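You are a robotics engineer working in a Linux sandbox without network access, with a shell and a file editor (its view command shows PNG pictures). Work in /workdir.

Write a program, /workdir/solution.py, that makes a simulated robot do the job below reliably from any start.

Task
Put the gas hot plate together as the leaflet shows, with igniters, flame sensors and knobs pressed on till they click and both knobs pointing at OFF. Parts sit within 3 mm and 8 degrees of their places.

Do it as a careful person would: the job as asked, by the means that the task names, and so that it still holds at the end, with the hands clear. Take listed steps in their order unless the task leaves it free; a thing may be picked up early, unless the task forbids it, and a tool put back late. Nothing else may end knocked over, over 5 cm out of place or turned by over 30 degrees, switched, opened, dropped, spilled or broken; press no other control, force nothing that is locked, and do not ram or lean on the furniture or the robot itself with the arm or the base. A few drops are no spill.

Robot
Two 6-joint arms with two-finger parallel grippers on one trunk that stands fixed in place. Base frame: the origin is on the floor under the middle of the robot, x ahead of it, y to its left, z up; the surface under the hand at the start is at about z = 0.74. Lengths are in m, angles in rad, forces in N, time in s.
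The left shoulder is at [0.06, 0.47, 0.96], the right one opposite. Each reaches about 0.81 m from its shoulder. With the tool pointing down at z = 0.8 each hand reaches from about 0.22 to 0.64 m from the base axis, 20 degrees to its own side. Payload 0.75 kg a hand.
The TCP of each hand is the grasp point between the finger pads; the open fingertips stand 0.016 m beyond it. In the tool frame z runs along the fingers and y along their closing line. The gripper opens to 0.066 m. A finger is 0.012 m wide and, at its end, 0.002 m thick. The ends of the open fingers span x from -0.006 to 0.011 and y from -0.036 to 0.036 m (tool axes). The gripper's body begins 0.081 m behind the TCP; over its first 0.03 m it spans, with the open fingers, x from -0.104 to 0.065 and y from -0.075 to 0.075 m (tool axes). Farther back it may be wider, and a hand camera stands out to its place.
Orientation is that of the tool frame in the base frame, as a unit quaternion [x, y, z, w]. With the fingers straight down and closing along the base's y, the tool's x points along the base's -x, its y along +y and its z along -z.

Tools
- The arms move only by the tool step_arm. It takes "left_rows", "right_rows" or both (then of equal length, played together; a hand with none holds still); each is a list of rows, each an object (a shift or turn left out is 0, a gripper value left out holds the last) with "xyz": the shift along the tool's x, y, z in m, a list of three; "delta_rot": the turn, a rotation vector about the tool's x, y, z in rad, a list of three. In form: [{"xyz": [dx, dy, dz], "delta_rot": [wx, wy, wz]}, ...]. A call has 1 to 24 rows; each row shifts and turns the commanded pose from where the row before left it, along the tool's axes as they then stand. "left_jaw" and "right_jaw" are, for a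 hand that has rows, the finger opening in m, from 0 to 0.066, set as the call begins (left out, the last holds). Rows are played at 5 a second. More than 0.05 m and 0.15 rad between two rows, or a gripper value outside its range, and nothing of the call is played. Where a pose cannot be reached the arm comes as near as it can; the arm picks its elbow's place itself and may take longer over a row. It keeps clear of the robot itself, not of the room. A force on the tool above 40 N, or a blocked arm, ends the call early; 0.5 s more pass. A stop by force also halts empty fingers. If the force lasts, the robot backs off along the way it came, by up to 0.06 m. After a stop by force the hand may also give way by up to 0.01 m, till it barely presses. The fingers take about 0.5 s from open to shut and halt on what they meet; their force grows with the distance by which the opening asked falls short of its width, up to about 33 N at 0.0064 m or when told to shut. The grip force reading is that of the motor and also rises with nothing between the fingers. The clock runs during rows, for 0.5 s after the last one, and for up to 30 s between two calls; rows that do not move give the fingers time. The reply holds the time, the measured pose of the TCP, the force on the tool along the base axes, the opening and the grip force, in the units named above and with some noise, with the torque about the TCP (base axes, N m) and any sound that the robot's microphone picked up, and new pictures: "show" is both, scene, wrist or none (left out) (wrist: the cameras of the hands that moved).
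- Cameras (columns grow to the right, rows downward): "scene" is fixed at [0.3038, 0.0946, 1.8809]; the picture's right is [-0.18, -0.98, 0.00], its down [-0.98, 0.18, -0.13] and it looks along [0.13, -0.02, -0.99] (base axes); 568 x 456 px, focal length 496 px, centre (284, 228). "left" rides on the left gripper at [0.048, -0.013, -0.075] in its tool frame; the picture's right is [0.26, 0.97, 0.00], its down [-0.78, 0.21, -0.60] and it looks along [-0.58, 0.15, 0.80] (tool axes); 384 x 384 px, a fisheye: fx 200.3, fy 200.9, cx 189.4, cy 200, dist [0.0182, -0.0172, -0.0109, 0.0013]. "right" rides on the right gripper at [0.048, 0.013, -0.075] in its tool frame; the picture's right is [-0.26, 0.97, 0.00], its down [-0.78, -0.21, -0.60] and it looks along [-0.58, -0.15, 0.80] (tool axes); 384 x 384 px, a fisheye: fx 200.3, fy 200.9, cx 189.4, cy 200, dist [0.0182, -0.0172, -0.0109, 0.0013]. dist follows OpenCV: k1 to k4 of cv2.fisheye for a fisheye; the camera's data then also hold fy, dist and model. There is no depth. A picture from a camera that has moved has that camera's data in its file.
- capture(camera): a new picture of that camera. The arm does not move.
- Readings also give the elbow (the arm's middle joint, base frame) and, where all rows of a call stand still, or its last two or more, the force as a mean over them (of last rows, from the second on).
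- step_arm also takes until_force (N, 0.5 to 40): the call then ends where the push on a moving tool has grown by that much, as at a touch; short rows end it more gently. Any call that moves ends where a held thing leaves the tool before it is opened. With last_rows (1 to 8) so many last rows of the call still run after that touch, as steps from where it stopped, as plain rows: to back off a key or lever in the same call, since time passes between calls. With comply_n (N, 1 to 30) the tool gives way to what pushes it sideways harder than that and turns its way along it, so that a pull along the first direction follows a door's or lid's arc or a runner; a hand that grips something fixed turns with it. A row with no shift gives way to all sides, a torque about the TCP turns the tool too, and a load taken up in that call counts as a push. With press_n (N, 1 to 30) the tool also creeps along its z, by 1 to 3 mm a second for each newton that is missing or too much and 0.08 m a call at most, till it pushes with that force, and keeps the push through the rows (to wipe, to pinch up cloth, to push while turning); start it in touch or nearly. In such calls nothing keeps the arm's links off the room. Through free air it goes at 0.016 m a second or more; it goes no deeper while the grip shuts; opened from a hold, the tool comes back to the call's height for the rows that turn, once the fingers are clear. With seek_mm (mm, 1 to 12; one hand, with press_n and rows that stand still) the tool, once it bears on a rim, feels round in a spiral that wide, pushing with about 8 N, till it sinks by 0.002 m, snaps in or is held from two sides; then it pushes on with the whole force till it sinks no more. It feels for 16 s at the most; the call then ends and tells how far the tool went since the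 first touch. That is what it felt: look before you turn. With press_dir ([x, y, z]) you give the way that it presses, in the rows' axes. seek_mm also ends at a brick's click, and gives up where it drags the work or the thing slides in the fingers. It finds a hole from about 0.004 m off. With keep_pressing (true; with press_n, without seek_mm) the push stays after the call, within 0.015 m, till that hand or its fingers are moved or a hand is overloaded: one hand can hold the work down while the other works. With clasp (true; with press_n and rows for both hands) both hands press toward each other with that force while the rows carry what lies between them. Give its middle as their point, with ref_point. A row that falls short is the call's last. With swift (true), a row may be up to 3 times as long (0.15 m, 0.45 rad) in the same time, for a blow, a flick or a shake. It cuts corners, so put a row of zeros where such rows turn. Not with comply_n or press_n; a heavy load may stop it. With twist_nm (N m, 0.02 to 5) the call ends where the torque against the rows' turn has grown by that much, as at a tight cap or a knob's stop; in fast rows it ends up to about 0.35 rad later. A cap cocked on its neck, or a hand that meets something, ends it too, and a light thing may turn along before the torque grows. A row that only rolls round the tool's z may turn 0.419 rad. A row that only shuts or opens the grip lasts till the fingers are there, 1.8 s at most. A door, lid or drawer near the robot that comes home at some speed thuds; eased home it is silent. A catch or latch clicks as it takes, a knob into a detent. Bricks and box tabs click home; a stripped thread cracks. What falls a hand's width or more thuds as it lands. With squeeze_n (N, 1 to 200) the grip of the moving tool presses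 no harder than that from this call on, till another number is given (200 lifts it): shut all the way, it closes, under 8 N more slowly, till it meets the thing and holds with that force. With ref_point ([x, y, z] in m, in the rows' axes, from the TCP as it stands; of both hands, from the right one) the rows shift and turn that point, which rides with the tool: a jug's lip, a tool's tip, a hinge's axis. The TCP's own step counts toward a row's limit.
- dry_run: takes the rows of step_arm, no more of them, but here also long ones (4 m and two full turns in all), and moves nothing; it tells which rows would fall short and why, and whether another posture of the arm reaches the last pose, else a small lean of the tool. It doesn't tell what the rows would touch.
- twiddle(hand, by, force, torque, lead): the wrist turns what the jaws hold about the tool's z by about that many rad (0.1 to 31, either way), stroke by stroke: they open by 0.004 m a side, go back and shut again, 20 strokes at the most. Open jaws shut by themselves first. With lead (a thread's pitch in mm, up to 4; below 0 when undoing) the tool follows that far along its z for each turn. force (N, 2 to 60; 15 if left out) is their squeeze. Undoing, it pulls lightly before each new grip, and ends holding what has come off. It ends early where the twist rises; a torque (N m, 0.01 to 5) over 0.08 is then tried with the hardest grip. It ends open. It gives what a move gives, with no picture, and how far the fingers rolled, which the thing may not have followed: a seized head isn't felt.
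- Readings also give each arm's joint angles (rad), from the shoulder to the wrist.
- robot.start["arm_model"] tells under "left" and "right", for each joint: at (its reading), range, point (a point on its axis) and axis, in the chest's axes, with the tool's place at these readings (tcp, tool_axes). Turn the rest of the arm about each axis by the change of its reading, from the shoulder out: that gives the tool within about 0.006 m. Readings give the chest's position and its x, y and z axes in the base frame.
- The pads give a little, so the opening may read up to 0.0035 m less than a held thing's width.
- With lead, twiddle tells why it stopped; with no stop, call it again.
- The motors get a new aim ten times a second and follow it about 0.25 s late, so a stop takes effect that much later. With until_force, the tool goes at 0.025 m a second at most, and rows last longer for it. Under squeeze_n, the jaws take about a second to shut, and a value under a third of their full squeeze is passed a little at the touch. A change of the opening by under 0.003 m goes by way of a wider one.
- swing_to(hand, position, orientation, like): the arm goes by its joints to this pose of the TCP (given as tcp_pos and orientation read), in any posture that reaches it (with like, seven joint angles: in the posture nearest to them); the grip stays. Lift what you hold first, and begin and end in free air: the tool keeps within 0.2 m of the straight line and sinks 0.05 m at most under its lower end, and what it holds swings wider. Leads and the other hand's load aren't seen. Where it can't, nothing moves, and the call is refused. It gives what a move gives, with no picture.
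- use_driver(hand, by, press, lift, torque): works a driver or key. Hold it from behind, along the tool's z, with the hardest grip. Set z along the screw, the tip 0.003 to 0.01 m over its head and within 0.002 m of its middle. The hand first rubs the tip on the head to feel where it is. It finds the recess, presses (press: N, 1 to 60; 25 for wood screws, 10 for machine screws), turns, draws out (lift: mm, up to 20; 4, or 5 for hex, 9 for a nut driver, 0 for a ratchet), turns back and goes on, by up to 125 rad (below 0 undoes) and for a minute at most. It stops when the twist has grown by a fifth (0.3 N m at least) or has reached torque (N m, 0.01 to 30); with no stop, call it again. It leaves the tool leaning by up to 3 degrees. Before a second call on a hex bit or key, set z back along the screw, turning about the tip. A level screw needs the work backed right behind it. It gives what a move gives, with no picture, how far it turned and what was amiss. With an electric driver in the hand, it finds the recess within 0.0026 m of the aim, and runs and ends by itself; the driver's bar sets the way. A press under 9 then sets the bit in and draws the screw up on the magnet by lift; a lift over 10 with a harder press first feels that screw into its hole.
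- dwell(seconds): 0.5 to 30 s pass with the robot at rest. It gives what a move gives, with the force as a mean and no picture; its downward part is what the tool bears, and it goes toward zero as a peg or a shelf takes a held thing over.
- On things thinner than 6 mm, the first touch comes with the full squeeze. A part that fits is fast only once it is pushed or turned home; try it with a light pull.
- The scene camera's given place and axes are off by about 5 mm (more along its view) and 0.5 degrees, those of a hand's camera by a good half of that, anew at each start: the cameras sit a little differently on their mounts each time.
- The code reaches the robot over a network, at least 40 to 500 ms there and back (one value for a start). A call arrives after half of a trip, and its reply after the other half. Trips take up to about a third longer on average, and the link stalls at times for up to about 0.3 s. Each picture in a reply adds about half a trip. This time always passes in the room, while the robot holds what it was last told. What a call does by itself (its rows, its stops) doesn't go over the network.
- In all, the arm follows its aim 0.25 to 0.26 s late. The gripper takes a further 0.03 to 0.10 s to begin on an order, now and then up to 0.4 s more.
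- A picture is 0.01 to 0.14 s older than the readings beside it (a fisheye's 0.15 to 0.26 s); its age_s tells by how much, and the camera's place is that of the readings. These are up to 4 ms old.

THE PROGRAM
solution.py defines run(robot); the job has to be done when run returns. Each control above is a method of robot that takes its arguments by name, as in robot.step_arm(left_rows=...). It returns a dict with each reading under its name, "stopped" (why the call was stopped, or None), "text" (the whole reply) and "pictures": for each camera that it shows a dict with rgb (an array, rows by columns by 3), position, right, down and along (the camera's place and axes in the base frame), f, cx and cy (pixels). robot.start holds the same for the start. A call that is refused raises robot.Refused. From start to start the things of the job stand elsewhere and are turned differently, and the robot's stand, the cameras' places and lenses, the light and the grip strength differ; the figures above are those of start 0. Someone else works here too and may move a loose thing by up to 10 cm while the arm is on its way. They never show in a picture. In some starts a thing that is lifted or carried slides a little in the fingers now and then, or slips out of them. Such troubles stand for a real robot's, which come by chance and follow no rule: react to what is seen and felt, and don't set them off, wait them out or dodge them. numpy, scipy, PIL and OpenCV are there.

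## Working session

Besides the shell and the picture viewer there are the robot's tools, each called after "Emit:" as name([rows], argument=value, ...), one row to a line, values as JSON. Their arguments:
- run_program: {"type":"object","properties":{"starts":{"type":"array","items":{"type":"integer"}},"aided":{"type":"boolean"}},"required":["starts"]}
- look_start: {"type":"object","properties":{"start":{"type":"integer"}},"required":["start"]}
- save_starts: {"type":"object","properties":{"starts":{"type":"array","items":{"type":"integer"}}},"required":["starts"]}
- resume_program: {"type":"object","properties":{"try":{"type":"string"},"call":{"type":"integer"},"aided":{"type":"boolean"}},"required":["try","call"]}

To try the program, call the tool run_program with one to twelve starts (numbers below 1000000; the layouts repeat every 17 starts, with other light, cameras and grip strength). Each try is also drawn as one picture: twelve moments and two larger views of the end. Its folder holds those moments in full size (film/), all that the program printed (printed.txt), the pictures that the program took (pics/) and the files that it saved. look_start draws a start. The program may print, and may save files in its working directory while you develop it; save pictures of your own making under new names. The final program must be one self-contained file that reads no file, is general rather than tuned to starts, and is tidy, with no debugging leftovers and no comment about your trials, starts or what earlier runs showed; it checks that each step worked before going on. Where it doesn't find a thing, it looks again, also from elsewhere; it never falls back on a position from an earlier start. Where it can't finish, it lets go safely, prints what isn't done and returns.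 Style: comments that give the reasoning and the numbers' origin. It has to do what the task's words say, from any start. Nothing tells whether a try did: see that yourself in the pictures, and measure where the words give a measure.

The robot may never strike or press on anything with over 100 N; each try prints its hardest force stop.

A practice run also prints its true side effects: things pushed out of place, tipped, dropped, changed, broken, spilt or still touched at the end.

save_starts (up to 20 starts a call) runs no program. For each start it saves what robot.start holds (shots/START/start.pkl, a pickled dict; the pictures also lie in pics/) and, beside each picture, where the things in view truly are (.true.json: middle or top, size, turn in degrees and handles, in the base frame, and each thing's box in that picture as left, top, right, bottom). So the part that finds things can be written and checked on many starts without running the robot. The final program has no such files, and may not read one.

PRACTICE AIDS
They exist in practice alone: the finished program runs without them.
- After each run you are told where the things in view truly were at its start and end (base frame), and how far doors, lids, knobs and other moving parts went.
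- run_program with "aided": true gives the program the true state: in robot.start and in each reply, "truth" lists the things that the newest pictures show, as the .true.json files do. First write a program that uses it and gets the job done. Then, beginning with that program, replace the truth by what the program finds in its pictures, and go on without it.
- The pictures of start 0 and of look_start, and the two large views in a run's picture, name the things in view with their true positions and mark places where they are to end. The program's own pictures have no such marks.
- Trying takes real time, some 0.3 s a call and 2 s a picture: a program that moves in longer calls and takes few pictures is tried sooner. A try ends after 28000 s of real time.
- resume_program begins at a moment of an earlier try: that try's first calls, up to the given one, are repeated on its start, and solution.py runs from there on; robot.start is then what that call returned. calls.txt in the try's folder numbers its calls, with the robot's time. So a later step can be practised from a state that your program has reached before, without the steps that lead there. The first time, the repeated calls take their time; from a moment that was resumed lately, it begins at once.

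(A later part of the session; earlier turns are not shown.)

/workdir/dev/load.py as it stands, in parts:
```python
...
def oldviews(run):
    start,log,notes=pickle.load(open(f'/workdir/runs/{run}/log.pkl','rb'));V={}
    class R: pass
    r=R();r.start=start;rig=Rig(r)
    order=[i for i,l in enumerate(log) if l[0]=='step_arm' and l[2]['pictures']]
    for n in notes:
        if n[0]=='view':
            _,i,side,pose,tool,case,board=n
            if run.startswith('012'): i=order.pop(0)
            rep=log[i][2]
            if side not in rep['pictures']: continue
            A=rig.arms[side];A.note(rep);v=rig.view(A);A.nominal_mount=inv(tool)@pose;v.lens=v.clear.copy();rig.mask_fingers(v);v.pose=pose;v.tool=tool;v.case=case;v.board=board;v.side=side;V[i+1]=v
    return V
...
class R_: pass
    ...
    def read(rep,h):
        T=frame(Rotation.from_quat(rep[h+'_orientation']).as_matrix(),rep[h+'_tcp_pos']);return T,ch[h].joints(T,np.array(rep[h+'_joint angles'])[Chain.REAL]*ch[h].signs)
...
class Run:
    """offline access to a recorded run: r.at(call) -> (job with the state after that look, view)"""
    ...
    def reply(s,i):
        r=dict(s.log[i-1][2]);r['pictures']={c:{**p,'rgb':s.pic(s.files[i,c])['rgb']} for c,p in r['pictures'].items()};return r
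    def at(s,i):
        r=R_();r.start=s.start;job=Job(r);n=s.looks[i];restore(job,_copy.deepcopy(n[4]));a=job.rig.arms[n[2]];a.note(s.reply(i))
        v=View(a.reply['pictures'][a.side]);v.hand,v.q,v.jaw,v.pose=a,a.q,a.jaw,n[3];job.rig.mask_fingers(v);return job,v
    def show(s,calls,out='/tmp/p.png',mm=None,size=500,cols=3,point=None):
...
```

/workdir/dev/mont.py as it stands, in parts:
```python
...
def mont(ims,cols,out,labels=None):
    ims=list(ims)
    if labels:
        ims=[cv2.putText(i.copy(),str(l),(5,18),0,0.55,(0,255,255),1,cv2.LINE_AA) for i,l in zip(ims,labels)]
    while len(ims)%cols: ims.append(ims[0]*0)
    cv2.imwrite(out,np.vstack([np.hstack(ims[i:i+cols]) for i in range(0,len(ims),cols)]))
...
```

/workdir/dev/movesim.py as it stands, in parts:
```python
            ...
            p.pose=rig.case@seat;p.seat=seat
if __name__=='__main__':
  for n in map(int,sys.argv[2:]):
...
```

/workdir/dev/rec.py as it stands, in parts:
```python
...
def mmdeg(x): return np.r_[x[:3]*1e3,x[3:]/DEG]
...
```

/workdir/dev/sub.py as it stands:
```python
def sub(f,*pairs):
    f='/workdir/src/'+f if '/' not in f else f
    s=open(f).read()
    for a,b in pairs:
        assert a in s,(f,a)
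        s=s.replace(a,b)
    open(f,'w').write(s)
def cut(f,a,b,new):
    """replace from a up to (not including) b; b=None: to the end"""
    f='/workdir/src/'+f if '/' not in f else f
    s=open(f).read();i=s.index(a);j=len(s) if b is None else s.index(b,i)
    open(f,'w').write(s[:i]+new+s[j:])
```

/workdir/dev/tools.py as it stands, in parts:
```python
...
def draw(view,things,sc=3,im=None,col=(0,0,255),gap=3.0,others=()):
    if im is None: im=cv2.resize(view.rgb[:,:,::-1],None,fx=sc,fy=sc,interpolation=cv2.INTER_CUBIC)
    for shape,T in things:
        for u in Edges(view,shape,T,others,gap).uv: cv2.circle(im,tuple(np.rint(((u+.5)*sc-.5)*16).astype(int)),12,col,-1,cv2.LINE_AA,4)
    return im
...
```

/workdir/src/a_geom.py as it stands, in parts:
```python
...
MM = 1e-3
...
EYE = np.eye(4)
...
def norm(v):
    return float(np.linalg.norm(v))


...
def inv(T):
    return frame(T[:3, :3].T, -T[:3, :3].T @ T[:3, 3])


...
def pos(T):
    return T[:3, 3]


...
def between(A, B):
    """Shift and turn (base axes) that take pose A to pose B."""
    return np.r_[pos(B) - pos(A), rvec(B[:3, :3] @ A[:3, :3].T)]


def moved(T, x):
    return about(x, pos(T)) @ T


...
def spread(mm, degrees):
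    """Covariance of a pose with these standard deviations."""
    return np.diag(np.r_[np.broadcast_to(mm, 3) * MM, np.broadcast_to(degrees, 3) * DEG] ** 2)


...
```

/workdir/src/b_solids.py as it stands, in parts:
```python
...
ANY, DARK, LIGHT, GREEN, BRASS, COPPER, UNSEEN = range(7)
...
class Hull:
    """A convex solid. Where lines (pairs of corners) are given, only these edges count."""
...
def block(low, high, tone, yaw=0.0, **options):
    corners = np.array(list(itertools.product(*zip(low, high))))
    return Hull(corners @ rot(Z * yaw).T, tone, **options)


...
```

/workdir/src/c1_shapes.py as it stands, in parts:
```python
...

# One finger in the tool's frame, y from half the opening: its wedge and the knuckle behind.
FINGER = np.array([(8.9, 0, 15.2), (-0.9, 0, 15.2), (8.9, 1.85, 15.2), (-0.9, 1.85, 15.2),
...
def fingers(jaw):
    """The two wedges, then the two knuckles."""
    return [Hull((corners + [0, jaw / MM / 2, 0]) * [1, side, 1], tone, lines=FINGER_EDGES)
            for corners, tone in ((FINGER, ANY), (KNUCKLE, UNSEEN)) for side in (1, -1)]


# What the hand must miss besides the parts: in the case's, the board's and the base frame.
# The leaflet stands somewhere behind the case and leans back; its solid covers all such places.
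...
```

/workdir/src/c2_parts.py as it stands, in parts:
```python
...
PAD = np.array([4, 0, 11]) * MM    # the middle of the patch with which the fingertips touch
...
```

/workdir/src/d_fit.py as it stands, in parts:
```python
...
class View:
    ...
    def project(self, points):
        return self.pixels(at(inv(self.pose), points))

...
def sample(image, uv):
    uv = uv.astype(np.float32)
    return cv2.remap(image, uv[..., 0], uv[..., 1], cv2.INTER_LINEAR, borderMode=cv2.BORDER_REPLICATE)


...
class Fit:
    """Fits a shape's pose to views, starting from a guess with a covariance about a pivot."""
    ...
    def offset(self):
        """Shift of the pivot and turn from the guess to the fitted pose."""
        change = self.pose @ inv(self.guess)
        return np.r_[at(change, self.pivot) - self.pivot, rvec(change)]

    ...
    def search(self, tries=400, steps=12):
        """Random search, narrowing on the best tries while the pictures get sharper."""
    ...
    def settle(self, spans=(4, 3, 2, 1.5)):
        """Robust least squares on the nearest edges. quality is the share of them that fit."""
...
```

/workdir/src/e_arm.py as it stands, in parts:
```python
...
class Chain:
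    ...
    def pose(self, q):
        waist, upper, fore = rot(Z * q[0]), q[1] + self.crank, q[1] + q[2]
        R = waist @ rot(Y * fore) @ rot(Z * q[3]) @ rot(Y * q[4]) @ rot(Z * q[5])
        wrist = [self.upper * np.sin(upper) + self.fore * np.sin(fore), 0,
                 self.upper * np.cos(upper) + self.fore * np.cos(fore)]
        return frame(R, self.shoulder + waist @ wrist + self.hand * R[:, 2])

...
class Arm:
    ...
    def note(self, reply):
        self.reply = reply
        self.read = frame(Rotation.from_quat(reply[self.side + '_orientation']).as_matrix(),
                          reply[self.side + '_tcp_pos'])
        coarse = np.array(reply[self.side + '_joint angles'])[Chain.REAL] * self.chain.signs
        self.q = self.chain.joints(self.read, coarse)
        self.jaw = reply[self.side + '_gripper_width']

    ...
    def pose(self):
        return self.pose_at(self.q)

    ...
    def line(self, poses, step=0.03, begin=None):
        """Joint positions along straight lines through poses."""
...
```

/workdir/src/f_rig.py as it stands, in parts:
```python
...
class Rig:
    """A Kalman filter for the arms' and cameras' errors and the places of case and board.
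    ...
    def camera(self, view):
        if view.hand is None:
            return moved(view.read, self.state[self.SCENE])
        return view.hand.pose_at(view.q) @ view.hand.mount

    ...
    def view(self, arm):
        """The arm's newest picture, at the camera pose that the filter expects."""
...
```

```bash
cd /workdir; sed -n '/mount flame sensor -95/,$p' runs/025_start69/trace.txt | cut -c1-190 | head -75
```

```text
113 === mount flame sensor -95 cpu 51 clock 267.0
113 route flame sensor right tilt 25 0.7  q [-0.2  0.6  1.8  0.6  0.9 -2.2]
116   travel left True [2.4 0.7 0.5]
118   travel right True [ 1.1 -1.6  1. ]
118   look@118 0.60 0.89 
118   spot flame sensor q0.80 m12 lean 0 [ 0.8  2.8  0.6  0.1 -0.   0. ]
123   ease 5 True [-0.2 -1.8 -0.5]
123   look@123 0.52 0.91 
127   ease 4 True [-0.3 -1.1  0.2]
129   look@129 0.58 0.90 grip [-0.5  0.4  1.   1.2  0.3 -1.1] n1 q0.13 w8.5
131   travel right True [-1.   2.9  2.1]
131   look@131 0.69 - grip [-0.7  0.4  0.8  1.6  0.3 -1.3] n2 q0.16 w8.5 miss [-0.7  6.6 29.4 -0.   0.2  0. ]
136   ease 5 True [-0.6 -0.  -0.5]
136   look@136 0.64 - grip [-0.7  0.4  1.   2.1 -0.2 -1.7] n3 q0.27 w8.5 miss [-0.7 -0.3 10.3 -1.   0.  -0. ]
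138   land True [ 0.1  1.4 -0.4]
139   ! the right tool went since the first touch: [0.0008, -0.0003, 0.0]
139   seek 10 [ 1.4  2.  -1.3]
140   ! the right tool went since the first touch: [-0.0003, -0.0002, 0.0]
140   seek 18 [ 1.4  2.  -1.3]
140   MISHAP it did not click
144   travel right True [-1.9  1.   0.4]
144   look@144 0.69 - grip [-0.8  0.4  0.9  2.2 -1.  -1.8] n4 q0.16 w8.5 miss [-1.4  1.  28.4  0.4 -0.9  0. ]
148   ease 4 True [0.2 0.1 0. ]
148   look@148 0.64 - grip [-1.1  0.3  0.6  3.3 -0.1 -2.4] n5 q0.29 w8.5 miss [-0.1 -0.3 11.6 -1.5  1.3 -0. ]
150   land True [0.9 1.7 1.2]
151   ! the right tool went since the first touch: [-0.0006, -0.0004, 0.0]
151   seek 10 [ 1.5  1.7 -0.7]
152   ! the right tool went since the first touch: [0.0005, 0.0012, -0.0002]
152   seek 18 [ 2.   2.4 -1.3]
152   MISHAP it did not click
156   travel right True [ 2.5 -5.7 -0.5]
156   look@156 0.66 - grip [-1.3  0.3  0.4  3.  -0.1 -2.2] n6 q0.29 w8.5 miss [ 2.7 -5.8 27.4  0.1 -0.1 -0. ]
161   ease 5 True [0.1 1.2 0.6]
161   look@161 0.63 - grip [  1.2  -0.7  -1.8  11.2 -11.8  -3.6] n1 q0.52 w8.5 miss [ -0.4  -1.7  13.1  -5.3 -12.6   0. ]
166   ease 5 True [ 0.  -0.3  0.9]
166   look@166 0.72 - grip [  1.6  -0.7  -2.7  11.6 -12.7  -3.6] n2 q0.44 w8.5 miss [ 0.1 -0.2 14.6 -0.4 -0.6  0. ]
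168   land True [-0.2 -0.2  4.3]
169   ! the right tool went since the first touch: [-0.0008, -0.0003, 0.0001]
169   seek 10 [-0.5 -0.2  3. ]
170   ! the right tool went since the first touch: [-0.0004, -0.0004, 0.0001]
170   seek 18 [-0.9 -0.6  3.4]
170   MISHAP it did not click
174   travel right True [-1.7  1.4  0.4]
174   look@174 0.82 - grip [  1.7  -0.7  -2.9  11.7 -13.1  -3.5] n3 q0.46 w8.5
178   ease 4 True [ 0.2  0.5 -0.5]
178   look@178 0.78 - grip [ 0.7 -0.7 -3.1 11.2 -6.8 -4.4] n4 q0.46 w8.5
180   land True [3.6 1.7 5.1]
182   look@182 0.79 0.69 
182 route flame sensor right tilt 25 0.2  q [ 0.6  0.5  1.7 -0.3  0.5  0.6]
183   travel right True [1.2 0.2 4.4]
183   look@183 0.79 0.73 
183   spot flame sensor q0.85 m11 lean 0 [ 1.9  0.1 -5.3 -0.8  0.2 -0. ]
185   ease 2 True [-0.4  0.1 -1.5]
185   look@185 0.78 - 
189   ease 4 True [0.8 0.2 0.7]
191   look@191 0.84 - grip [ 3.  -2.2 -5.2  1.8 -8.4 -1.2] n1 q0.70 w8.5
192   travel right True [-2.2  0.5  0.8]
192   look@192 0.90 - grip [ 2.7 -2.4 -4.7  1.5 -7.5 -1.1] n2 q0.77 w8.5
197   ease 5 True [0.6 0.2 0.4]
197   look@197 0.88 - grip [ 2.3 -2.5 -4.1  1.  -6.1 -1.1] n3 q0.73 w8.5
199   land True [ 0.8 -0.2  3. ]
201   look@201 0.84 - 
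201 route flame sensor right tilt 25 0.2  q [ 0.6  0.5  1.7 -0.1  0.5  0.1]
202   travel right True [-0.1 -0.2 -0.5]
202   look@202 0.84 - 
202   spot flame sensor q0.70 m7 lean 0 [ 2.   1.2 -3.3  0.6 -0.6  0. ]
207   ease 5 True [ 0.1 -0.4 -1.7]
207   look@207 0.77 - 
211   ease 4 True [-0.3  0.9  0.1]
213   look@213 0.95 - grip [-0.2  0.2 -0.3  1.   0.9 -0.6] n1 q0.24 w8.5
214   travel right True [-1.5 -1.3 -2.8]
214   look@214 0.68 - grip [-0.   0.4 -0.1  2.2  0.5 -1.4] n2 q0.15 w8.5 miss [-0.7 -2.3 24.6 -1.1 -0.2  0. ]
219   ease 5 True [ 0.2 -0.9  1. ]
219   look@219 0.63 - grip [ 2.6 -1.3 -6.4  5.  -3.7 -2.5] n1 q0.58 w8.5 miss [-3.6 -4.5 16.6 -2.6 -4.   0. ]
222   ease 3 True [0.2 0.4 1. ]
```

```bash
cat /tmp/boardsim.txt | grep -E "BOARD|FAIL" | sed 's/^\([0-9]*\) .*| \([^|]*FAIL\).*/\1 \2/' | cut -c1-150; wc -l /tmp/boardsim.txt
```

```text
BOARD (0.55, -0.04)
BOARD (0.55, 0.06)
BOARD (0.45, 0.06)
BOARD (0.45, -0.04)
72 /tmp/boardsim.txt
```

```bash
cd /workdir && export OMP_NUM_THREADS=1 OPENBLAS_NUM_THREADS=1; sed -n '/mount flame sensor -95/,$p' runs/025_start69/trace.txt | cut -c1-170 | sed -n '76,112p'; cat > /tmp/t.py <<'E'
exec(open('/workdir/dev/load.py').read())
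r=Run('025_start69')
r.show([123,129,131,136,148,161,191,213,219],mm=22,size=380)
E
python3 /tmp/t.py
```

```text
222   look@222 0.63 - grip [ 2.4 -1.4 -6.   5.1 -2.6 -2.6] n2 q0.53 w8.5 miss [ 0.7  0.4 12.3 -0.4  1.2  0. ]
224   land True [3.5 1.5 3.2]
225   ! the right tool went since the first touch: [0.0065, 0.0031, -0.0041]
225   seek 10 [11.   5.3 -0.9]
226   ! the right tool went since the first touch: [0.0035, -0.0023, -0.0001]
226   seek 18 [14.2  2.6 -0.8]
226   MISHAP it did not click
230   travel right True [ 0.7 -2.4  1.9]
230   look@230 0.69 - grip [ 2.  -2.  -9.2  3.4  0.4 -2.6] n1 q0.62 w8.2 miss [-0.2 -3.5 32.8  0.7  3.  -0. ]
235   ease 5 True [-0.1 -0.9 -0.8]
235   look@235 0.58 - grip [ 2.1 -2.  -9.2  3.3  1.3 -2.5] n2 q0.59 w8.2 miss [-1.1 -0.6 10.3 -0.6  1.2 -0. ]
240   ease 5 True [0.3 0.4 0. ]
240   look@240 0.68 - grip [ 2.2 -2.  -9.3  3.3  1.3 -2.5] n3 q0.62 w8.2 miss [-0.5  0.8 11.3 -0.3  0.4  0. ]
242   land True [2.  0.3 4.6]
243   ! the right tool went since the first touch: [0.004, 0.0124, -0.0008]
243   seek 10 [ 7.2 13.2  1.8]
244   ! the right tool went since the first touch: [-0.0021, 0.0014, 0.0]
244   seek 18 [ 5.3 14.6  1.8]
244   MISHAP it did not click
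248   travel right True [ 1.2 -2.5  0.9]
248   look@248 0.81 - grip [ -0.1  -3.  -11.4   0.9   2.4  -2.8] n1 q0.52 w5.8 miss [ 2.7 -2.3 31.8  2.1  0.6 -0. ]
251   ease 3 True [0.6 1.7 0. ]
251   look@251 0.76 - grip [ -0.1  -3.1 -11.7   0.8   6.   -2.8] n2 q0.46 w5.8 miss [-0.1  1.8 10.6  0.   3.4 -0. ]
256   ease 5 True [ 0.8 -0.3  0.2]
256   look@256 0.76 - grip [ -0.3  -3.1 -11.4   0.7   7.1  -2.8] n3 q0.47 w5.8 miss [ 0.6 -0.5 10.6 -0.5  1.5 -0. ]
258   land True [ 2.5 -0.8  4.2]
259   ! the right tool went since the first touch: [0.0065, 0.0062, -0.001]
259   seek 10 [9.7 5.6 2.9]
260   ! the right tool went since the first touch: [0.0011, -0.0104, 0.0001]
260   seek 18 [10.6 -5.1  3.2]
260   MISHAP it did not click
261   MISHAP there is no place for it
262   MISHAP there is no place for it
263   MISHAP there is no place for it
264   MISHAP there is no place for it
265   MISHAP there is no place for it
266   MISHAP there is no place for it
```

View /tmp/p.png

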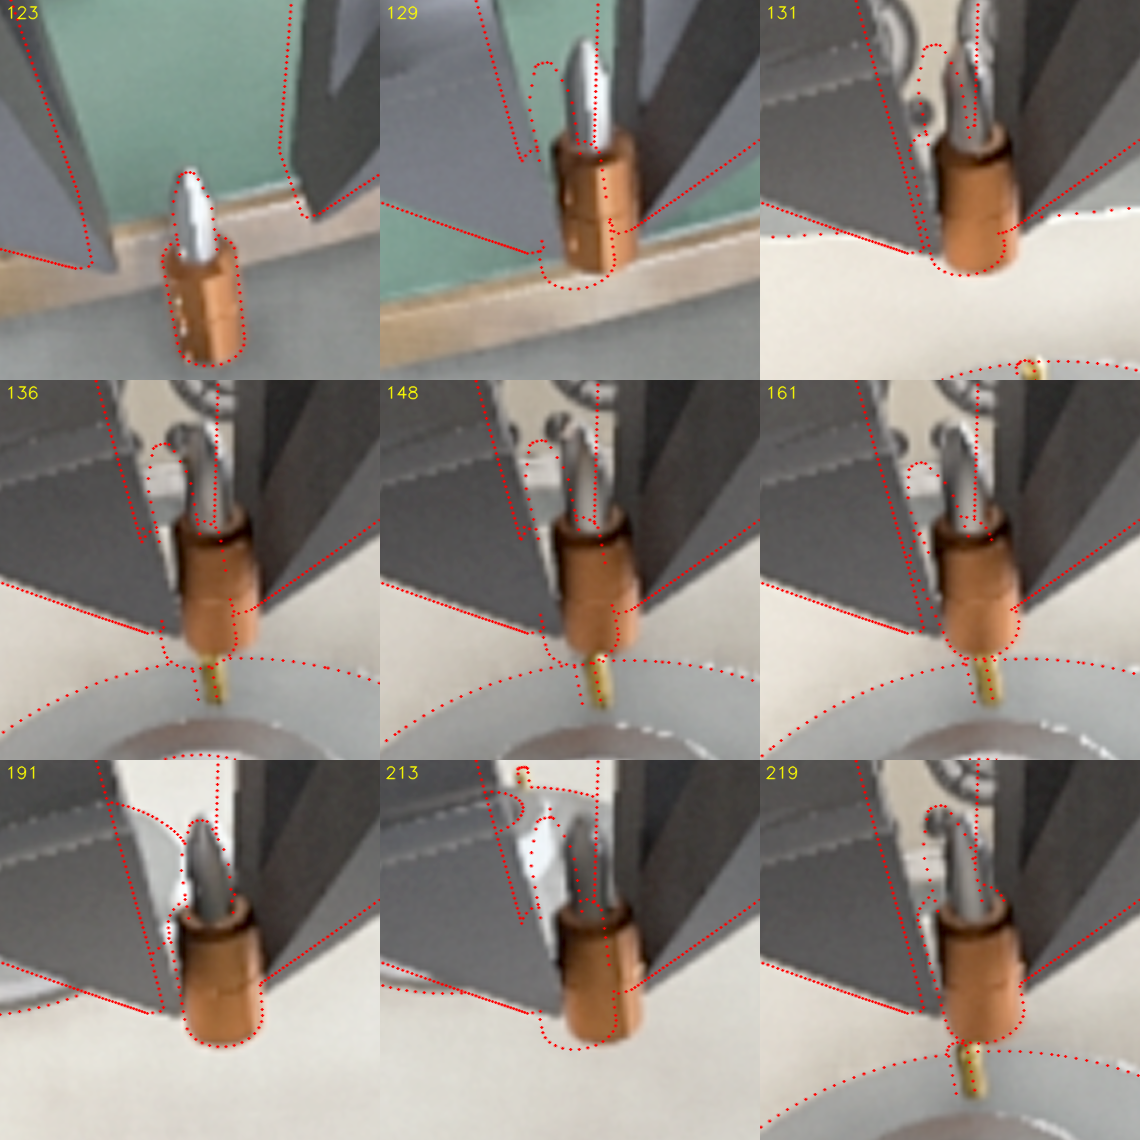

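```bash
cd /workdir && export OMP_NUM_THREADS=1 OPENBLAS_NUM_THREADS=1; sed -n 1,29p runs/025_start69/trace.txt | grep look | tr '\n' ';'; cat dev/fing.py | head -30; cat > /tmp/t.py <<'E'
exec(open('/workdir/dev/load.py').read())
r=Run('025_start69');L=sorted(r.looks)
for c in L[5:14]+L[14::6]:
    s=r.looks[c][4];print(c,r.looks[c][2],mmdeg(s['state'][26+12:26+18]),mmdeg(np.sqrt(np.diag(s['cov']))[38:44]))
job,v=r.at(L[11]);vs=[r.at(c)[1] for c in L[6:12]]
v.rgb=np.max([x.rgb for x in vs],0);v.clear=v.lens
im=draw(v,[(fingers(v.jaw)[:2],v.hand.pose)],2.6)[::-1,::-1]
cv2.imwrite('/tmp/p.png',im[:620])
E
python3 /tmp/t.py
```

```text
9   look@4 0.84 0.74 ;9   look@5 0.79 0.78 ;9   look@6 0.81 0.70 ;9   look@7 0.74 0.76 ;9   look@8 - 0.85 ;9   look@9 0.82 0.85 ;16   look@11 0.86 - ;16   look@12 0.87 0.60 ;16   look@13 0.82 0.75 ;16   look@14 - 0.82 ;16   look@15 - 0.82 ;16   look@16 0.79 0.83 ;exec(open('/workdir/dev/load.py').read())
def means(run):
    r=Run(run);out=[]
    for side in ('left','right'):
        calls=[c for c in sorted(r.looks)[:12] if r.looks[c][2]==side]
        rr=R_();rr.start=r.start;rig=Rig(rr);a=rig.arms[side];a.note(r.reply(calls[-1]));v=rig.view(a)
        v.stack=[r.reply(c)['pictures'][side]['rgb'] for c in calls];v.rgb=np.mean(v.stack,0);out.append((rig,a,v,r))
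    return out
9 left [-0. -0. -0. -0. -0. -0.] [3.5  3.5  3.5  0.23 0.23 0.23]
11 right [ 0.07 -2.59  4.25  0.19  0.02 -0.71] [0.2  0.35 0.3  0.18 0.16 0.13]
12 right [ 0.04 -2.62  4.21  0.18  0.06 -0.71] [0.19 0.34 0.29 0.17 0.15 0.13]
13 right [-0.02 -2.74  4.11  0.11  0.13 -0.74] [0.18 0.32 0.29 0.16 0.14 0.13]
14 right [ 0.03 -2.84  4.1   0.05  0.1  -0.77] [0.18 0.32 0.29 0.15 0.14 0.12]
15 right [ 0.05 -2.85  4.1   0.04  0.09 -0.77] [0.18 0.31 0.29 0.15 0.14 0.12]
16 right [ 0.08 -2.87  4.09  0.03  0.07 -0.78] [0.17 0.3  0.28 0.14 0.13 0.12]
19 left [ 0.08 -2.87  4.09  0.03  0.07 -0.78] [0.17 0.3  0.28 0.14 0.13 0.12]
22 left [ 0.07 -2.87  4.09  0.03  0.07 -0.78] [0.17 0.3  0.28 0.14 0.13 0.12]
28 left [ 0.07 -2.87  4.09  0.03  0.07 -0.78] [0.17 0.3  0.28 0.14 0.13 0.12]
51 right [ 0.09 -3.02  3.98 -0.05  0.09 -0.82] [0.16 0.28 0.28 0.13 0.11 0.12]
82 right [ 0.1  -2.97  3.96 -0.06  0.08 -0.8 ] [0.13 0.23 0.27 0.1  0.09 0.11]
104 left [ 0.13 -2.97  3.96 -0.08  0.06 -0.79] [0.13 0.23 0.27 0.09 0.08 0.11]
131 right [ 0.17 -2.96  3.86 -0.11  0.06 -0.78] [0.12 0.21 0.26 0.08 0.08 0.11]
166 right [ 0.17 -2.94  3.84 -0.1   0.06 -0.78] [0.12 0.21 0.26 0.08 0.07 0.1 ]
191 right [ 0.19 -2.89  3.84 -0.07  0.04 -0.77] [0.12 0.2  0.26 0.07 0.07 0.1 ]
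213 right [ 0.2  -2.87  3.83 -0.06  0.03 -0.76] [0.12 0.2  0.26 0.07 0.07 0.1 ]
240 right [ 0.19 -2.87  3.81 -0.06  0.05 -0.76] [0.12 0.2  0.26 0.07 0.07 0.1 ]
```

View /tmp/p.png

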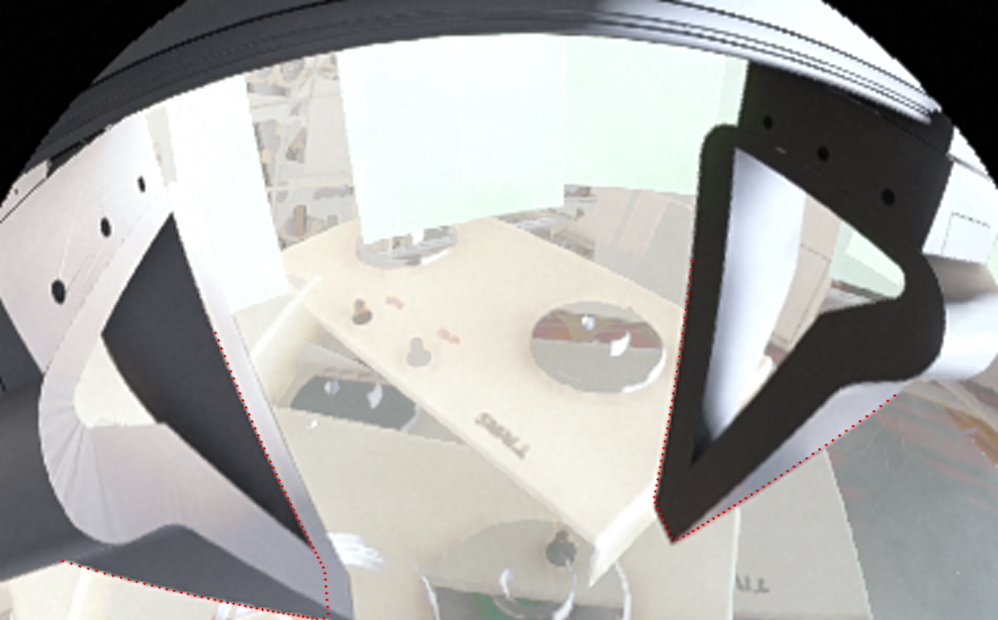

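```bash
cd /workdir && export OMP_NUM_THREADS=1 OPENBLAS_NUM_THREADS=1; cat > dev/fing2.py <<'E'
exec(open('/workdir/dev/load.py').read())
import os
def stacks():
    if os.path.exists('/tmp/stacks.pkl'): return pickle.load(open('/tmp/stacks.pkl','rb'))
    out=[]
    for d in sorted(glob.glob('/workdir/runs/02[0-9]*')):
        name=os.path.basename(d)
        if not os.path.exists(d+'/trace.txt'): continue
        r=Run(name)
        for side in ('left','right'):
            calls=[c for c in sorted(r.looks)[:12] if r.looks[c][2]==side]
            rr=R_();rr.start=r.start;rig=Rig(rr);a=rig.arms[side];a.note(r.reply(calls[-1]));v=rig.view(a);v.hand=None
            s=r.looks[max(r.looks)][4];v.pose=s['arms'][side]['nominal_mount'];v.final=moved(v.pose,s['state'][Rig.ARMS[side]][12:18])
            v.stack=[r.reply(c)['pictures'][side]['rgb'] for c in calls];out.append((name,side,v))
    pickle.dump(out,open('/tmp/stacks.pkl','wb'));return out
def fit(v,ims,shape=None,start=None):
    vs=[]
    for im in ims: w=copy.copy(v);w.rgb=im;vs.append(w)
    f=Fit(vs,shape or fingers(v.jaw)[:2],EYE,spread(3.5,.23),pivot=pos(v.pose))
    if start is None: f.search()
    else: f.pose=start
    return f.settle((3,2,1.5))
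def tip(f,v): return (at(f.pose,PAD)-at(v.pose@inv(v.final),PAD))*1e3
if __name__=='__main__':
  for name,side,v in stacks():
    a=fit(v,[np.max(v.stack,0)]);b=fit(v,v.stack);d=(at(a.pose,PAD)-at(b.pose,PAD))*1e3
    c=fit(v,v.stack,start=a.pose)
    if norm(d)>.6 or b.quality<.72: print(name,side,'max %.2f'%a.quality,tip(a,v).round(1),'joint %.2f'%b.quality,tip(b,v).round(1),'joint from max %.2f'%c.quality,flush=True)
  print(len(stacks()))
E
timeout 570 python3 dev/fing2.py
```

```text
Traceback (most recent call last):
  File "/workdir/dev/fing2.py", line 25, in <module>
    for name,side,v in stacks():
                       ~~~~~~^^
  File "/workdir/dev/fing2.py", line 12, in stacks
    rr=R_();rr.start=r.start;rig=Rig(rr);a=rig.arms[side];a.note(r.reply(calls[-1]));v=rig.view(a);v.hand=None
                                                                         ~~~~~^^^^
IndexError: list index out of range
```

```bash
cd /workdir && export OMP_NUM_THREADS=1 OPENBLAS_NUM_THREADS=1; sed -i 's/            rr=R_();rr.start=r.start;rig=Rig(rr);a=rig.arms\[side\];a.note(r.reply(calls\[-1\]));v=rig.view(a);v.hand=None/            if len(calls)<6: continue\n&/' dev/fing2.py; timeout 570 python3 dev/fing2.py
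```

```text
022_start44 right max 1.00 [-0.1 -0.   0. ] joint 0.97 [-0.1 -0.1  0.8] joint from max 0.97
025_start69 right max 0.90 [ 0.2  0.1 -0.4] joint 0.84 [-2.1 -3.1  7.4] joint from max 0.83
74
```

```bash
cd /workdir && export OMP_NUM_THREADS=1 OPENBLAS_NUM_THREADS=1; cat > /tmp/t.py <<'E'
exec(open('/workdir/dev/fing2.py').read().split("if __name__")[0])
S=stacks();v=[v for n,s,v in S if n=='025_start69' and s=='right'][0]
b=fit(v,v.stack);print(mmdeg(b.offset()),mmdeg(fit(v,[np.max(v.stack,0)]).offset()))
print(np.array([mmdeg(between(w.pose,w.final)) for n,s,w in S]).std(0))
q=np.array([fit(w,w.stack,start=w.pose@inv(w.final)).quality for n,s,w in S]);print(np.sort(q)[:8],np.median(q))
ims=[]
for im in v.stack:
    w=copy.copy(v);w.rgb=im;ims.append(np.ascontiguousarray(draw(w,[(b.shape,b.pose)],1.6)[::-1,::-1][:400]))
mont(ims,2,'/tmp/p.png',range(6))
E
python3 /tmp/t.py
```

```text
[-2.35 -0.98  3.5  -0.03  0.09 -0.09] [-0.08  2.61 -4.25 -0.19 -0.02  0.72]
[2.19 1.75 3.02 0.16 0.18 0.23]
[0.68 0.81 0.83 0.83 0.83 0.84 0.85 0.85] 0.8900064
```

View /tmp/p.png

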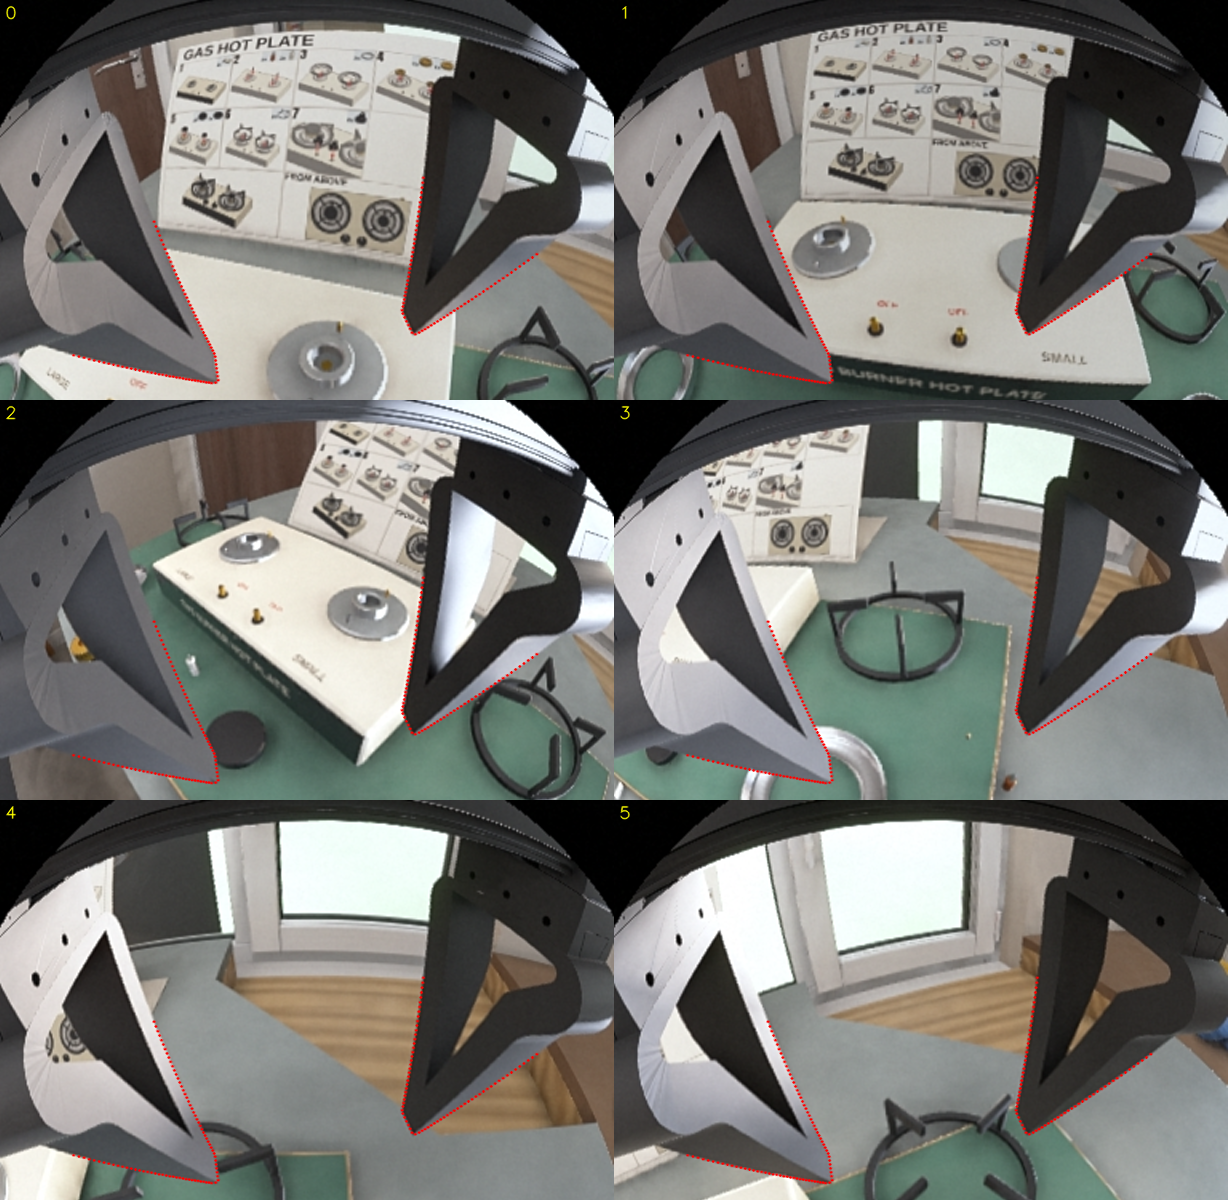

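```bash
cd /workdir && export OMP_NUM_THREADS=1 OPENBLAS_NUM_THREADS=1; cat > /tmp/t.py <<'E'
exec(open('/workdir/dev/fing2.py').read().split("if __name__")[0])
S=stacks();y,z=np.meshgrid(np.arange(-4,36,.1),np.arange(-50,18,.1));x=8.9+(15.2-z)*(9.1/45.2);ims=[]
for side in('left','right'):
  for s in (1,-1):
    T=[]
    for n,h,v in S:
        if h!=side or n=='025_start69': continue
        w=copy.copy(v);w.pose=v.final;P=np.dstack([x,s*(y+v.jaw*500),z])*MM;uv=w.project(P)
        for im in v.stack:
            g=cv2.GaussianBlur(np.log(sample(im.astype(np.float32),uv).mean(-1)+10),(0,0),1.5);T.append(np.hypot(*np.gradient(g)))
    T=np.median(T,0);im=cv2.cvtColor(np.clip(T/.05*255,0,255).astype(np.uint8),cv2.COLOR_GRAY2BGR)
    for zz in range(-50,18,10): cv2.line(im,(0,(zz+50)*10),(12,(zz+50)*10),(0,0,255));cv2.putText(im,str(zz),(12,(zz+50)*10+4),0,.35,(0,0,255))
    for yy in range(0,36,10): cv2.line(im,((yy+4)*10,665),((yy+4)*10,680),(0,0,255))
    ims.append(im[:,:330])
    for zz in (-35,-30,-20,-10,-5):
        row=T[int((zz+50)*10)];pk=[i for i in range(1,399) if row[i]>row[i-1] and row[i]>=row[i+1] and row[i]>.006];print(side,s,zz,[(round(i/10-4,1),int(row[i]*1e3)) for i in pk])
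cv2.imwrite('/tmp/p.png',np.hstack(ims))
E
python3 /tmp/t.py
```

```text
left 1 -35 [(3.9, 7), (4.2, 7), (4.7, 6), (19.8, 6), (20.2, 6), (20.5, 6), (20.7, 6), (20.9, 6), (22.8, 28), (23.2, 27), (35.4, 6), (35.8, 6)]
left 1 -30 [(3.9, 8), (19.0, 6), (20.9, 27), (21.3, 28)]
left 1 -20 [(2.6, 6), (2.8, 6), (3.1, 6), (3.3, 6), (16.5, 23), (16.8, 23)]
left 1 -10 [(2.2, 6), (11.9, 17), (12.1, 17), (12.3, 18), (12.7, 19), (12.9, 19)]
left 1 -5 [(1.6, 6), (1.8, 6), (2.0, 6), (2.2, 6), (7.7, 6), (9.6, 17), (9.9, 18), (10.4, 18)]
left -1 -35 [(-3.7, 28), (-2.6, 6), (5.0, 32), (18.2, 6), (18.4, 6), (18.8, 6), (19.1, 6), (19.3, 6), (19.5, 6), (19.7, 6), (20.0, 6), (20.2, 6), (20.5, 7), (22.8, 61), (23.1, 63), (25.1, 10), (25.5, 9), (25.9, 9), (26.4, 8), (26.8, 9), (27.1, 8), (27.6, 9), (27.9, 9), (28.4, 10), (28.6, 11), (28.9, 10), (29.6, 11), (29.8, 12), (30.4, 14), (30.9, 12), (31.2, 11), (31.5, 11), (32.0, 13), (32.4, 13), (33.1, 11), (33.4, 11), (33.7, 13), (34.8, 12), (35.0, 12), (35.3, 10), (35.5, 10), (35.8, 11)]
left -1 -30 [(-3.8, 11), (-3.6, 10), (4.5, 30), (21.1, 62), (21.3, 62)]
left -1 -20 [(3.6, 24), (16.6, 44), (16.9, 45)]
left -1 -10 [(2.3, 19), (2.5, 20), (12.5, 43), (12.7, 43)]
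left -1 -5 [(-3.8, 9), (-3.5, 8), (2.0, 18), (10.1, 44)]
right 1 -35 [(-3.7, 21), (-3.4, 16), (5.1, 33), (18.3, 6), (18.8, 6), (19.0, 6), (19.5, 6), (20.7, 8), (21.4, 9), (23.0, 50), (24.9, 11), (26.0, 13), (26.4, 13), (26.6, 13), (26.9, 14), (27.3, 14), (27.5, 14), (27.9, 14), (28.2, 15), (28.7, 17), (29.3, 20), (29.5, 20), (29.7, 20), (30.4, 22), (31.0, 20), (31.3, 20), (31.5, 21), (31.7, 21), (32.3, 24), (33.1, 22), (33.5, 21), (34.1, 20), (35.0, 20), (35.2, 20)]
right 1 -30 [(-3.8, 8), (4.6, 29), (21.1, 47)]
right 1 -20 [(3.7, 23), (16.8, 39), (17.1, 41), (17.3, 39)]
right 1 -10 [(2.8, 19), (12.5, 36), (12.7, 36)]
right 1 -5 [(-3.8, 9), (2.3, 18), (10.0, 34), (10.5, 35)]
right -1 -35 [(4.1, 17), (19.5, 6), (19.7, 6), (22.4, 24), (22.6, 24), (22.9, 24), (26.2, 10), (26.9, 8), (27.3, 8), (27.5, 8), (28.3, 7), (28.8, 8), (29.4, 10), (29.8, 11), (30.5, 13), (30.8, 13), (31.0, 13), (31.5, 13), (32.0, 13), (32.3, 13), (33.4, 16), (34.0, 17), (34.8, 18), (35.0, 18), (35.5, 19), (35.7, 19)]
right -1 -30 [(3.6, 17), (20.8, 26), (21.3, 27)]
right -1 -20 [(2.7, 15), (3.2, 14), (16.3, 28), (16.5, 29)]
right -1 -10 [(1.8, 14), (11.7, 25), (12.0, 26), (12.3, 25)]
right -1 -5 [(1.4, 13), (1.7, 13), (9.4, 24), (9.6, 24), (9.9, 24), (10.1, 24)]
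```

View /tmp/p.png

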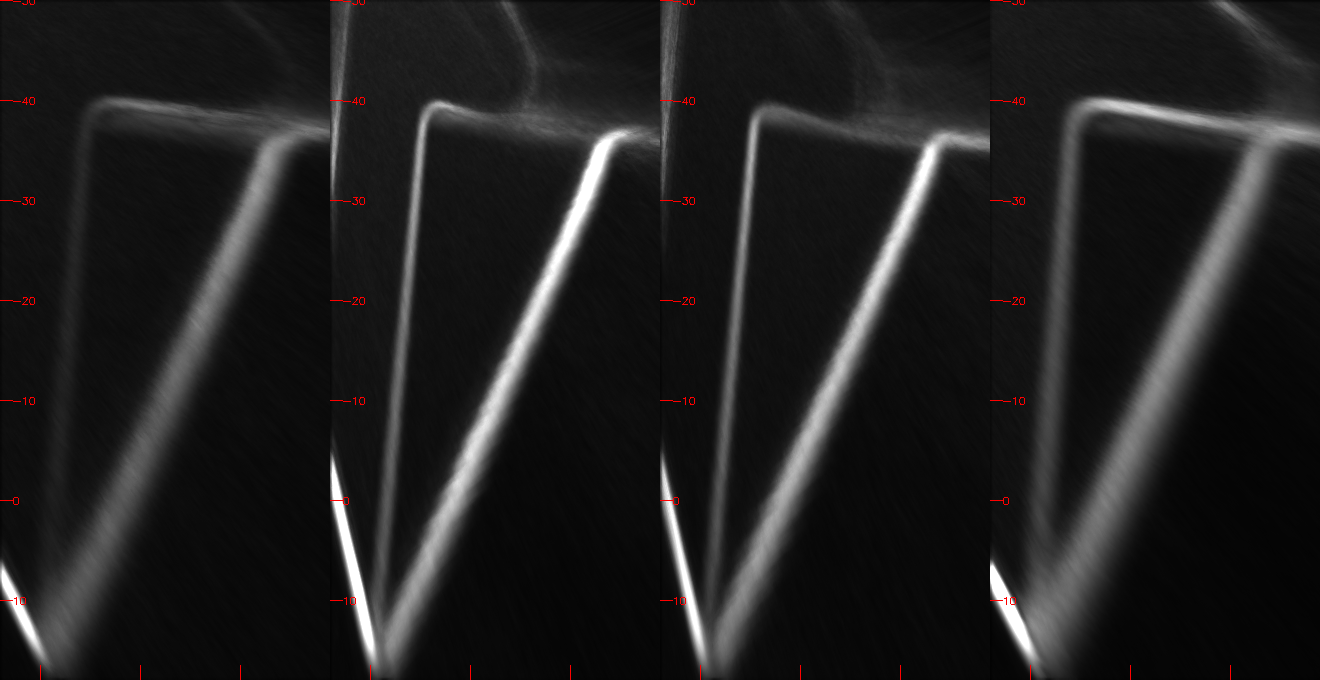

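```bash
cd /workdir && export OMP_NUM_THREADS=1 OPENBLAS_NUM_THREADS=1; sed -i 's/^S=stacks();.*/S=stacks();x,z=np.meshgrid(np.arange(-30,25,.1),np.arange(-60,18,.1));y=(15.2-z)*(4.5\/45.2);ims=[]/; s/range(-50,18,10)/range(-60,18,10)/; s/zz+50/zz+60/g; s/for yy in range(0,36,10): .*/for yy in range(-20,25,10): cv2.line(im,((yy+30)*10,765),((yy+30)*10,780),(0,0,255))/; s/ims.append(im\[:,:330\])/ims.append(im)/; s/range(1,399)/range(1,549)/; s/i\/10-4,1/i\/10-30,1/; s/row\[i\]>.006/row[i]>.006 and row[i]==row[max(0,i-12):i+12].max()/; s/(-35,-30,-20,-10,-5)/(-35,-30,-20,-10,-5,0)/; s/np.hstack(ims))/cv2.resize(np.hstack(ims),None,fx=.6,fy=.6,interpolation=cv2.INTER_AREA))/' /tmp/t.py; python3 /tmp/t.py
```

```text
left 1 -35 [(-18.5, 58), (-8.9, 25), (-0.2, 6), (4.7, 67), (9.2, 70), (18.8, 13), (23.8, 33)]
left 1 -30 [(-16.9, 51), (-7.1, 27), (-0.7, 6), (5.0, 73), (8.3, 72), (17.8, 13), (22.2, 32)]
left 1 -20 [(-13.4, 47), (-3.4, 30), (5.5, 79), (15.8, 13), (19.4, 44)]
left 1 -10 [(-10.0, 40), (0.3, 59), (4.0, 79), (13.9, 12), (16.5, 55)]
left 1 -5 [(-8.1, 41), (3.1, 67), (12.8, 11), (15.1, 58)]
left 1 0 [(-6.2, 44), (13.6, 57)]
left -1 -35 [(-29.5, 7), (-26.6, 7), (-24.9, 6), (-18.7, 48), (-8.9, 20), (2.3, 6), (4.2, 7), (6.2, 7), (9.3, 36), (19.0, 40), (24.7, 6)]
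left -1 -30 [(-16.7, 50), (-6.8, 20), (1.1, 6), (4.2, 7), (8.2, 44), (18.0, 38), (24.3, 71)]
left -1 -20 [(-13.1, 49), (-3.4, 24), (3.8, 8), (6.3, 54), (16.0, 30), (21.0, 83)]
left -1 -10 [(-9.1, 49), (0.4, 38), (4.1, 64), (14.1, 26), (17.6, 75)]
left -1 -5 [(-7.5, 47), (3.4, 41), (13.2, 23), (16.2, 76)]
left -1 0 [(-5.5, 44), (12.0, 22), (14.4, 75)]
right 1 -35 [(-18.9, 24), (-8.4, 37), (0.4, 6), (5.3, 8), (9.3, 77), (19.1, 42), (24.7, 7)]
right 1 -30 [(-17.1, 29), (-6.6, 33), (1.3, 6), (8.2, 81), (18.1, 37), (24.0, 46)]
right 1 -20 [(-13.3, 29), (-2.9, 38), (6.1, 85), (16.1, 30), (20.8, 66)]
right 1 -10 [(-9.7, 30), (1.1, 52), (4.0, 90), (14.2, 24), (17.5, 67)]
right 1 -5 [(-7.4, 28), (3.3, 46), (13.2, 22), (15.9, 67)]
right 1 0 [(-5.8, 29), (12.2, 19), (14.3, 66)]
right -1 -35 [(-18.4, 91), (-9.2, 11), (4.0, 88), (9.4, 136), (15.8, 6), (18.6, 39), (23.4, 80)]
right -1 -30 [(-24.0, 6), (-16.6, 81), (-7.4, 11), (1.3, 6), (4.3, 102), (8.5, 135), (17.6, 39), (21.9, 87)]
right -1 -20 [(-13.1, 77), (-3.8, 13), (2.0, 8), (5.0, 105), (6.6, 105), (15.7, 35), (19.1, 87)]
right -1 -10 [(-9.6, 69), (0.1, 39), (4.0, 55), (13.8, 34), (16.4, 83)]
right -1 -5 [(-7.7, 67), (3.1, 55), (12.8, 31), (14.9, 82)]
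right -1 0 [(-6.0, 65), (11.7, 30), (13.5, 78)]
```

View /tmp/p.png

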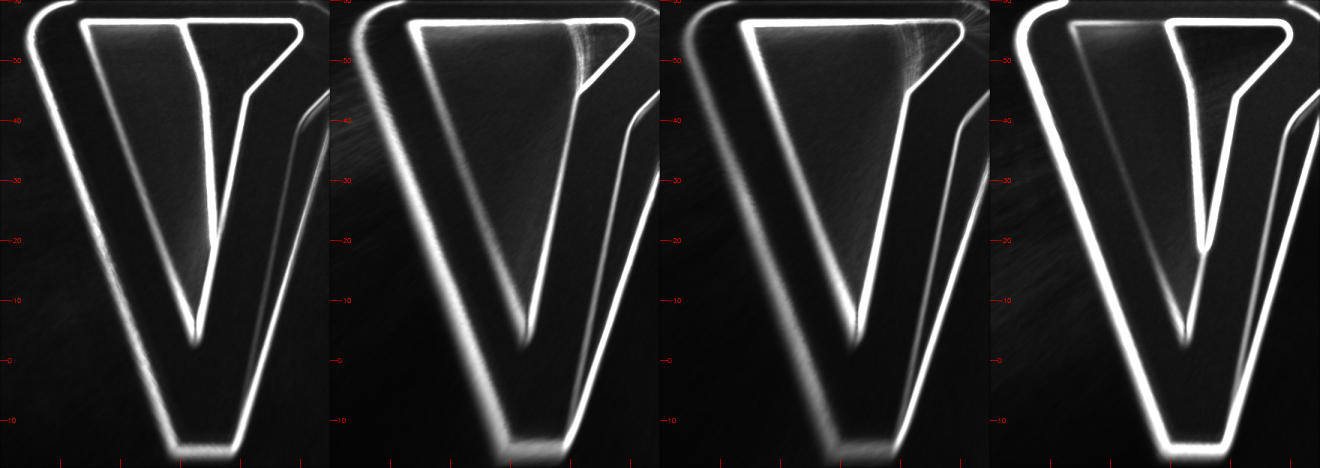

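```bash
cd /workdir && export OMP_NUM_THREADS=1 OPENBLAS_NUM_THREADS=1; python3 - <<'E'
exec(open('/workdir/dev/sub.py').read())
cut('c1_shapes.py',"# One finger in the tool's frame","# What the hand must miss",'''# One finger in the tool's frame, y from half the opening: its wedge, the knuckle behind it and
# the window in its inner face.
WEDGE = np.array([(8.9, 0, 15.2), (-0.9, 0, 15.2), (8.9, 1.85, 15.2), (-0.9, 1.85, 15.2),
                  (18, 4.5, -30), (18, 21.5, -30), (-17.1, 4.5, -30), (-17.1, 21.5, -30)])
KNUCKLE = np.array([(x, y, z) for y in (5, 27) for x, z in
                    ((18, -30), (21, -42), (29, -49), (31, -56), (23, -75), (-14, -75), (-28, -60), (-17, -30))])
WINDOW = np.array([(2.7, 1.8, -3.9), (-12.2, 5.8, -44), (11.2, 5.8, -44), (0, 8, -30)])

# The gripper's body is a cross within the task's figures: the rail, a stalk and the camera.
BODY = [block((-40, -75, -140), (40, 75, -81), UNSEEN), block((-104, -26, -125), (-40, 26, -81), UNSEEN),
        block((32, -32, -111), (65, 32, -63), UNSEEN)]


def mirrored(corners, jaw, tone, **options):
    return [Hull((corners + [0, jaw / MM / 2, 0]) * [1, side, 1], tone, **options) for side in (1, -1)]


@functools.lru_cache(64)
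def fingers(jaw):
    """The two wedges, then the two knuckles."""
    edges = {(0, 1), (0, 2), (0, 4), (0, 5), (1, 6), (2, 3), (2, 5)}
    return mirrored(WEDGE, jaw, ANY, lines=edges) + mirrored(KNUCKLE, jaw, UNSEEN)


def finger_marks(jaw):
    """What the camera is calibrated on. In sunlight a window's edge is clearer than the outline
    beside it, and would be taken for that if it weren't part of the shape."""
    return fingers(jaw)[:2] + mirrored(WINDOW, jaw, ANY, lines={(0, 1), (0, 2)}, always=True)


''')
E
cat > /tmp/t.py <<'E'
exec(open('/workdir/dev/fing2.py').read().split("if __name__")[0])
D=[];Q=[]
for name,side,v in stacks():
    M=finger_marks(v.jaw);a=fit(v,[np.max(v.stack,0)],M);b=fit(v,v.stack,M);c=fit(v,v.stack,M,v.pose@inv(v.final))
    D.append(tip(b,v));Q.append((a.quality,b.quality))
    if norm(tip(b,v))>1 or norm(tip(a,v))>1: print(name,side,'max %.2f'%a.quality,tip(a,v).round(1),'joint %.2f'%b.quality,tip(b,v).round(1),'from final %.2f'%c.quality,mmdeg(b.offset()).round(1),flush=True)
print(np.median(D,0),np.percentile(np.abs(D-np.median(D,0)),90,axis=0),np.percentile(Q,(0,5,50,100),axis=0))
E
timeout 570 python3 /tmp/t.py
```

```text
021_start12 left max 0.97 [-4.  -1.4  7.6] joint 0.82 [-4.  -1.4  7.6] from final 0.49 [-4.1 -1.1  4.6  0.   0.  -0.1]
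025_start69 right max 0.93 [-2.  -3.   7.3] joint 0.86 [-2.  -3.   7.3] from final 0.54 [-2.4 -0.4  3.4  0.2  0.2  0.1]
[-0.03 -0.    0.17] [0.07 0.08 0.26] [[0.85 0.74]
 [0.88 0.76]
 [0.92 0.83]
 [0.99 0.92]]
```

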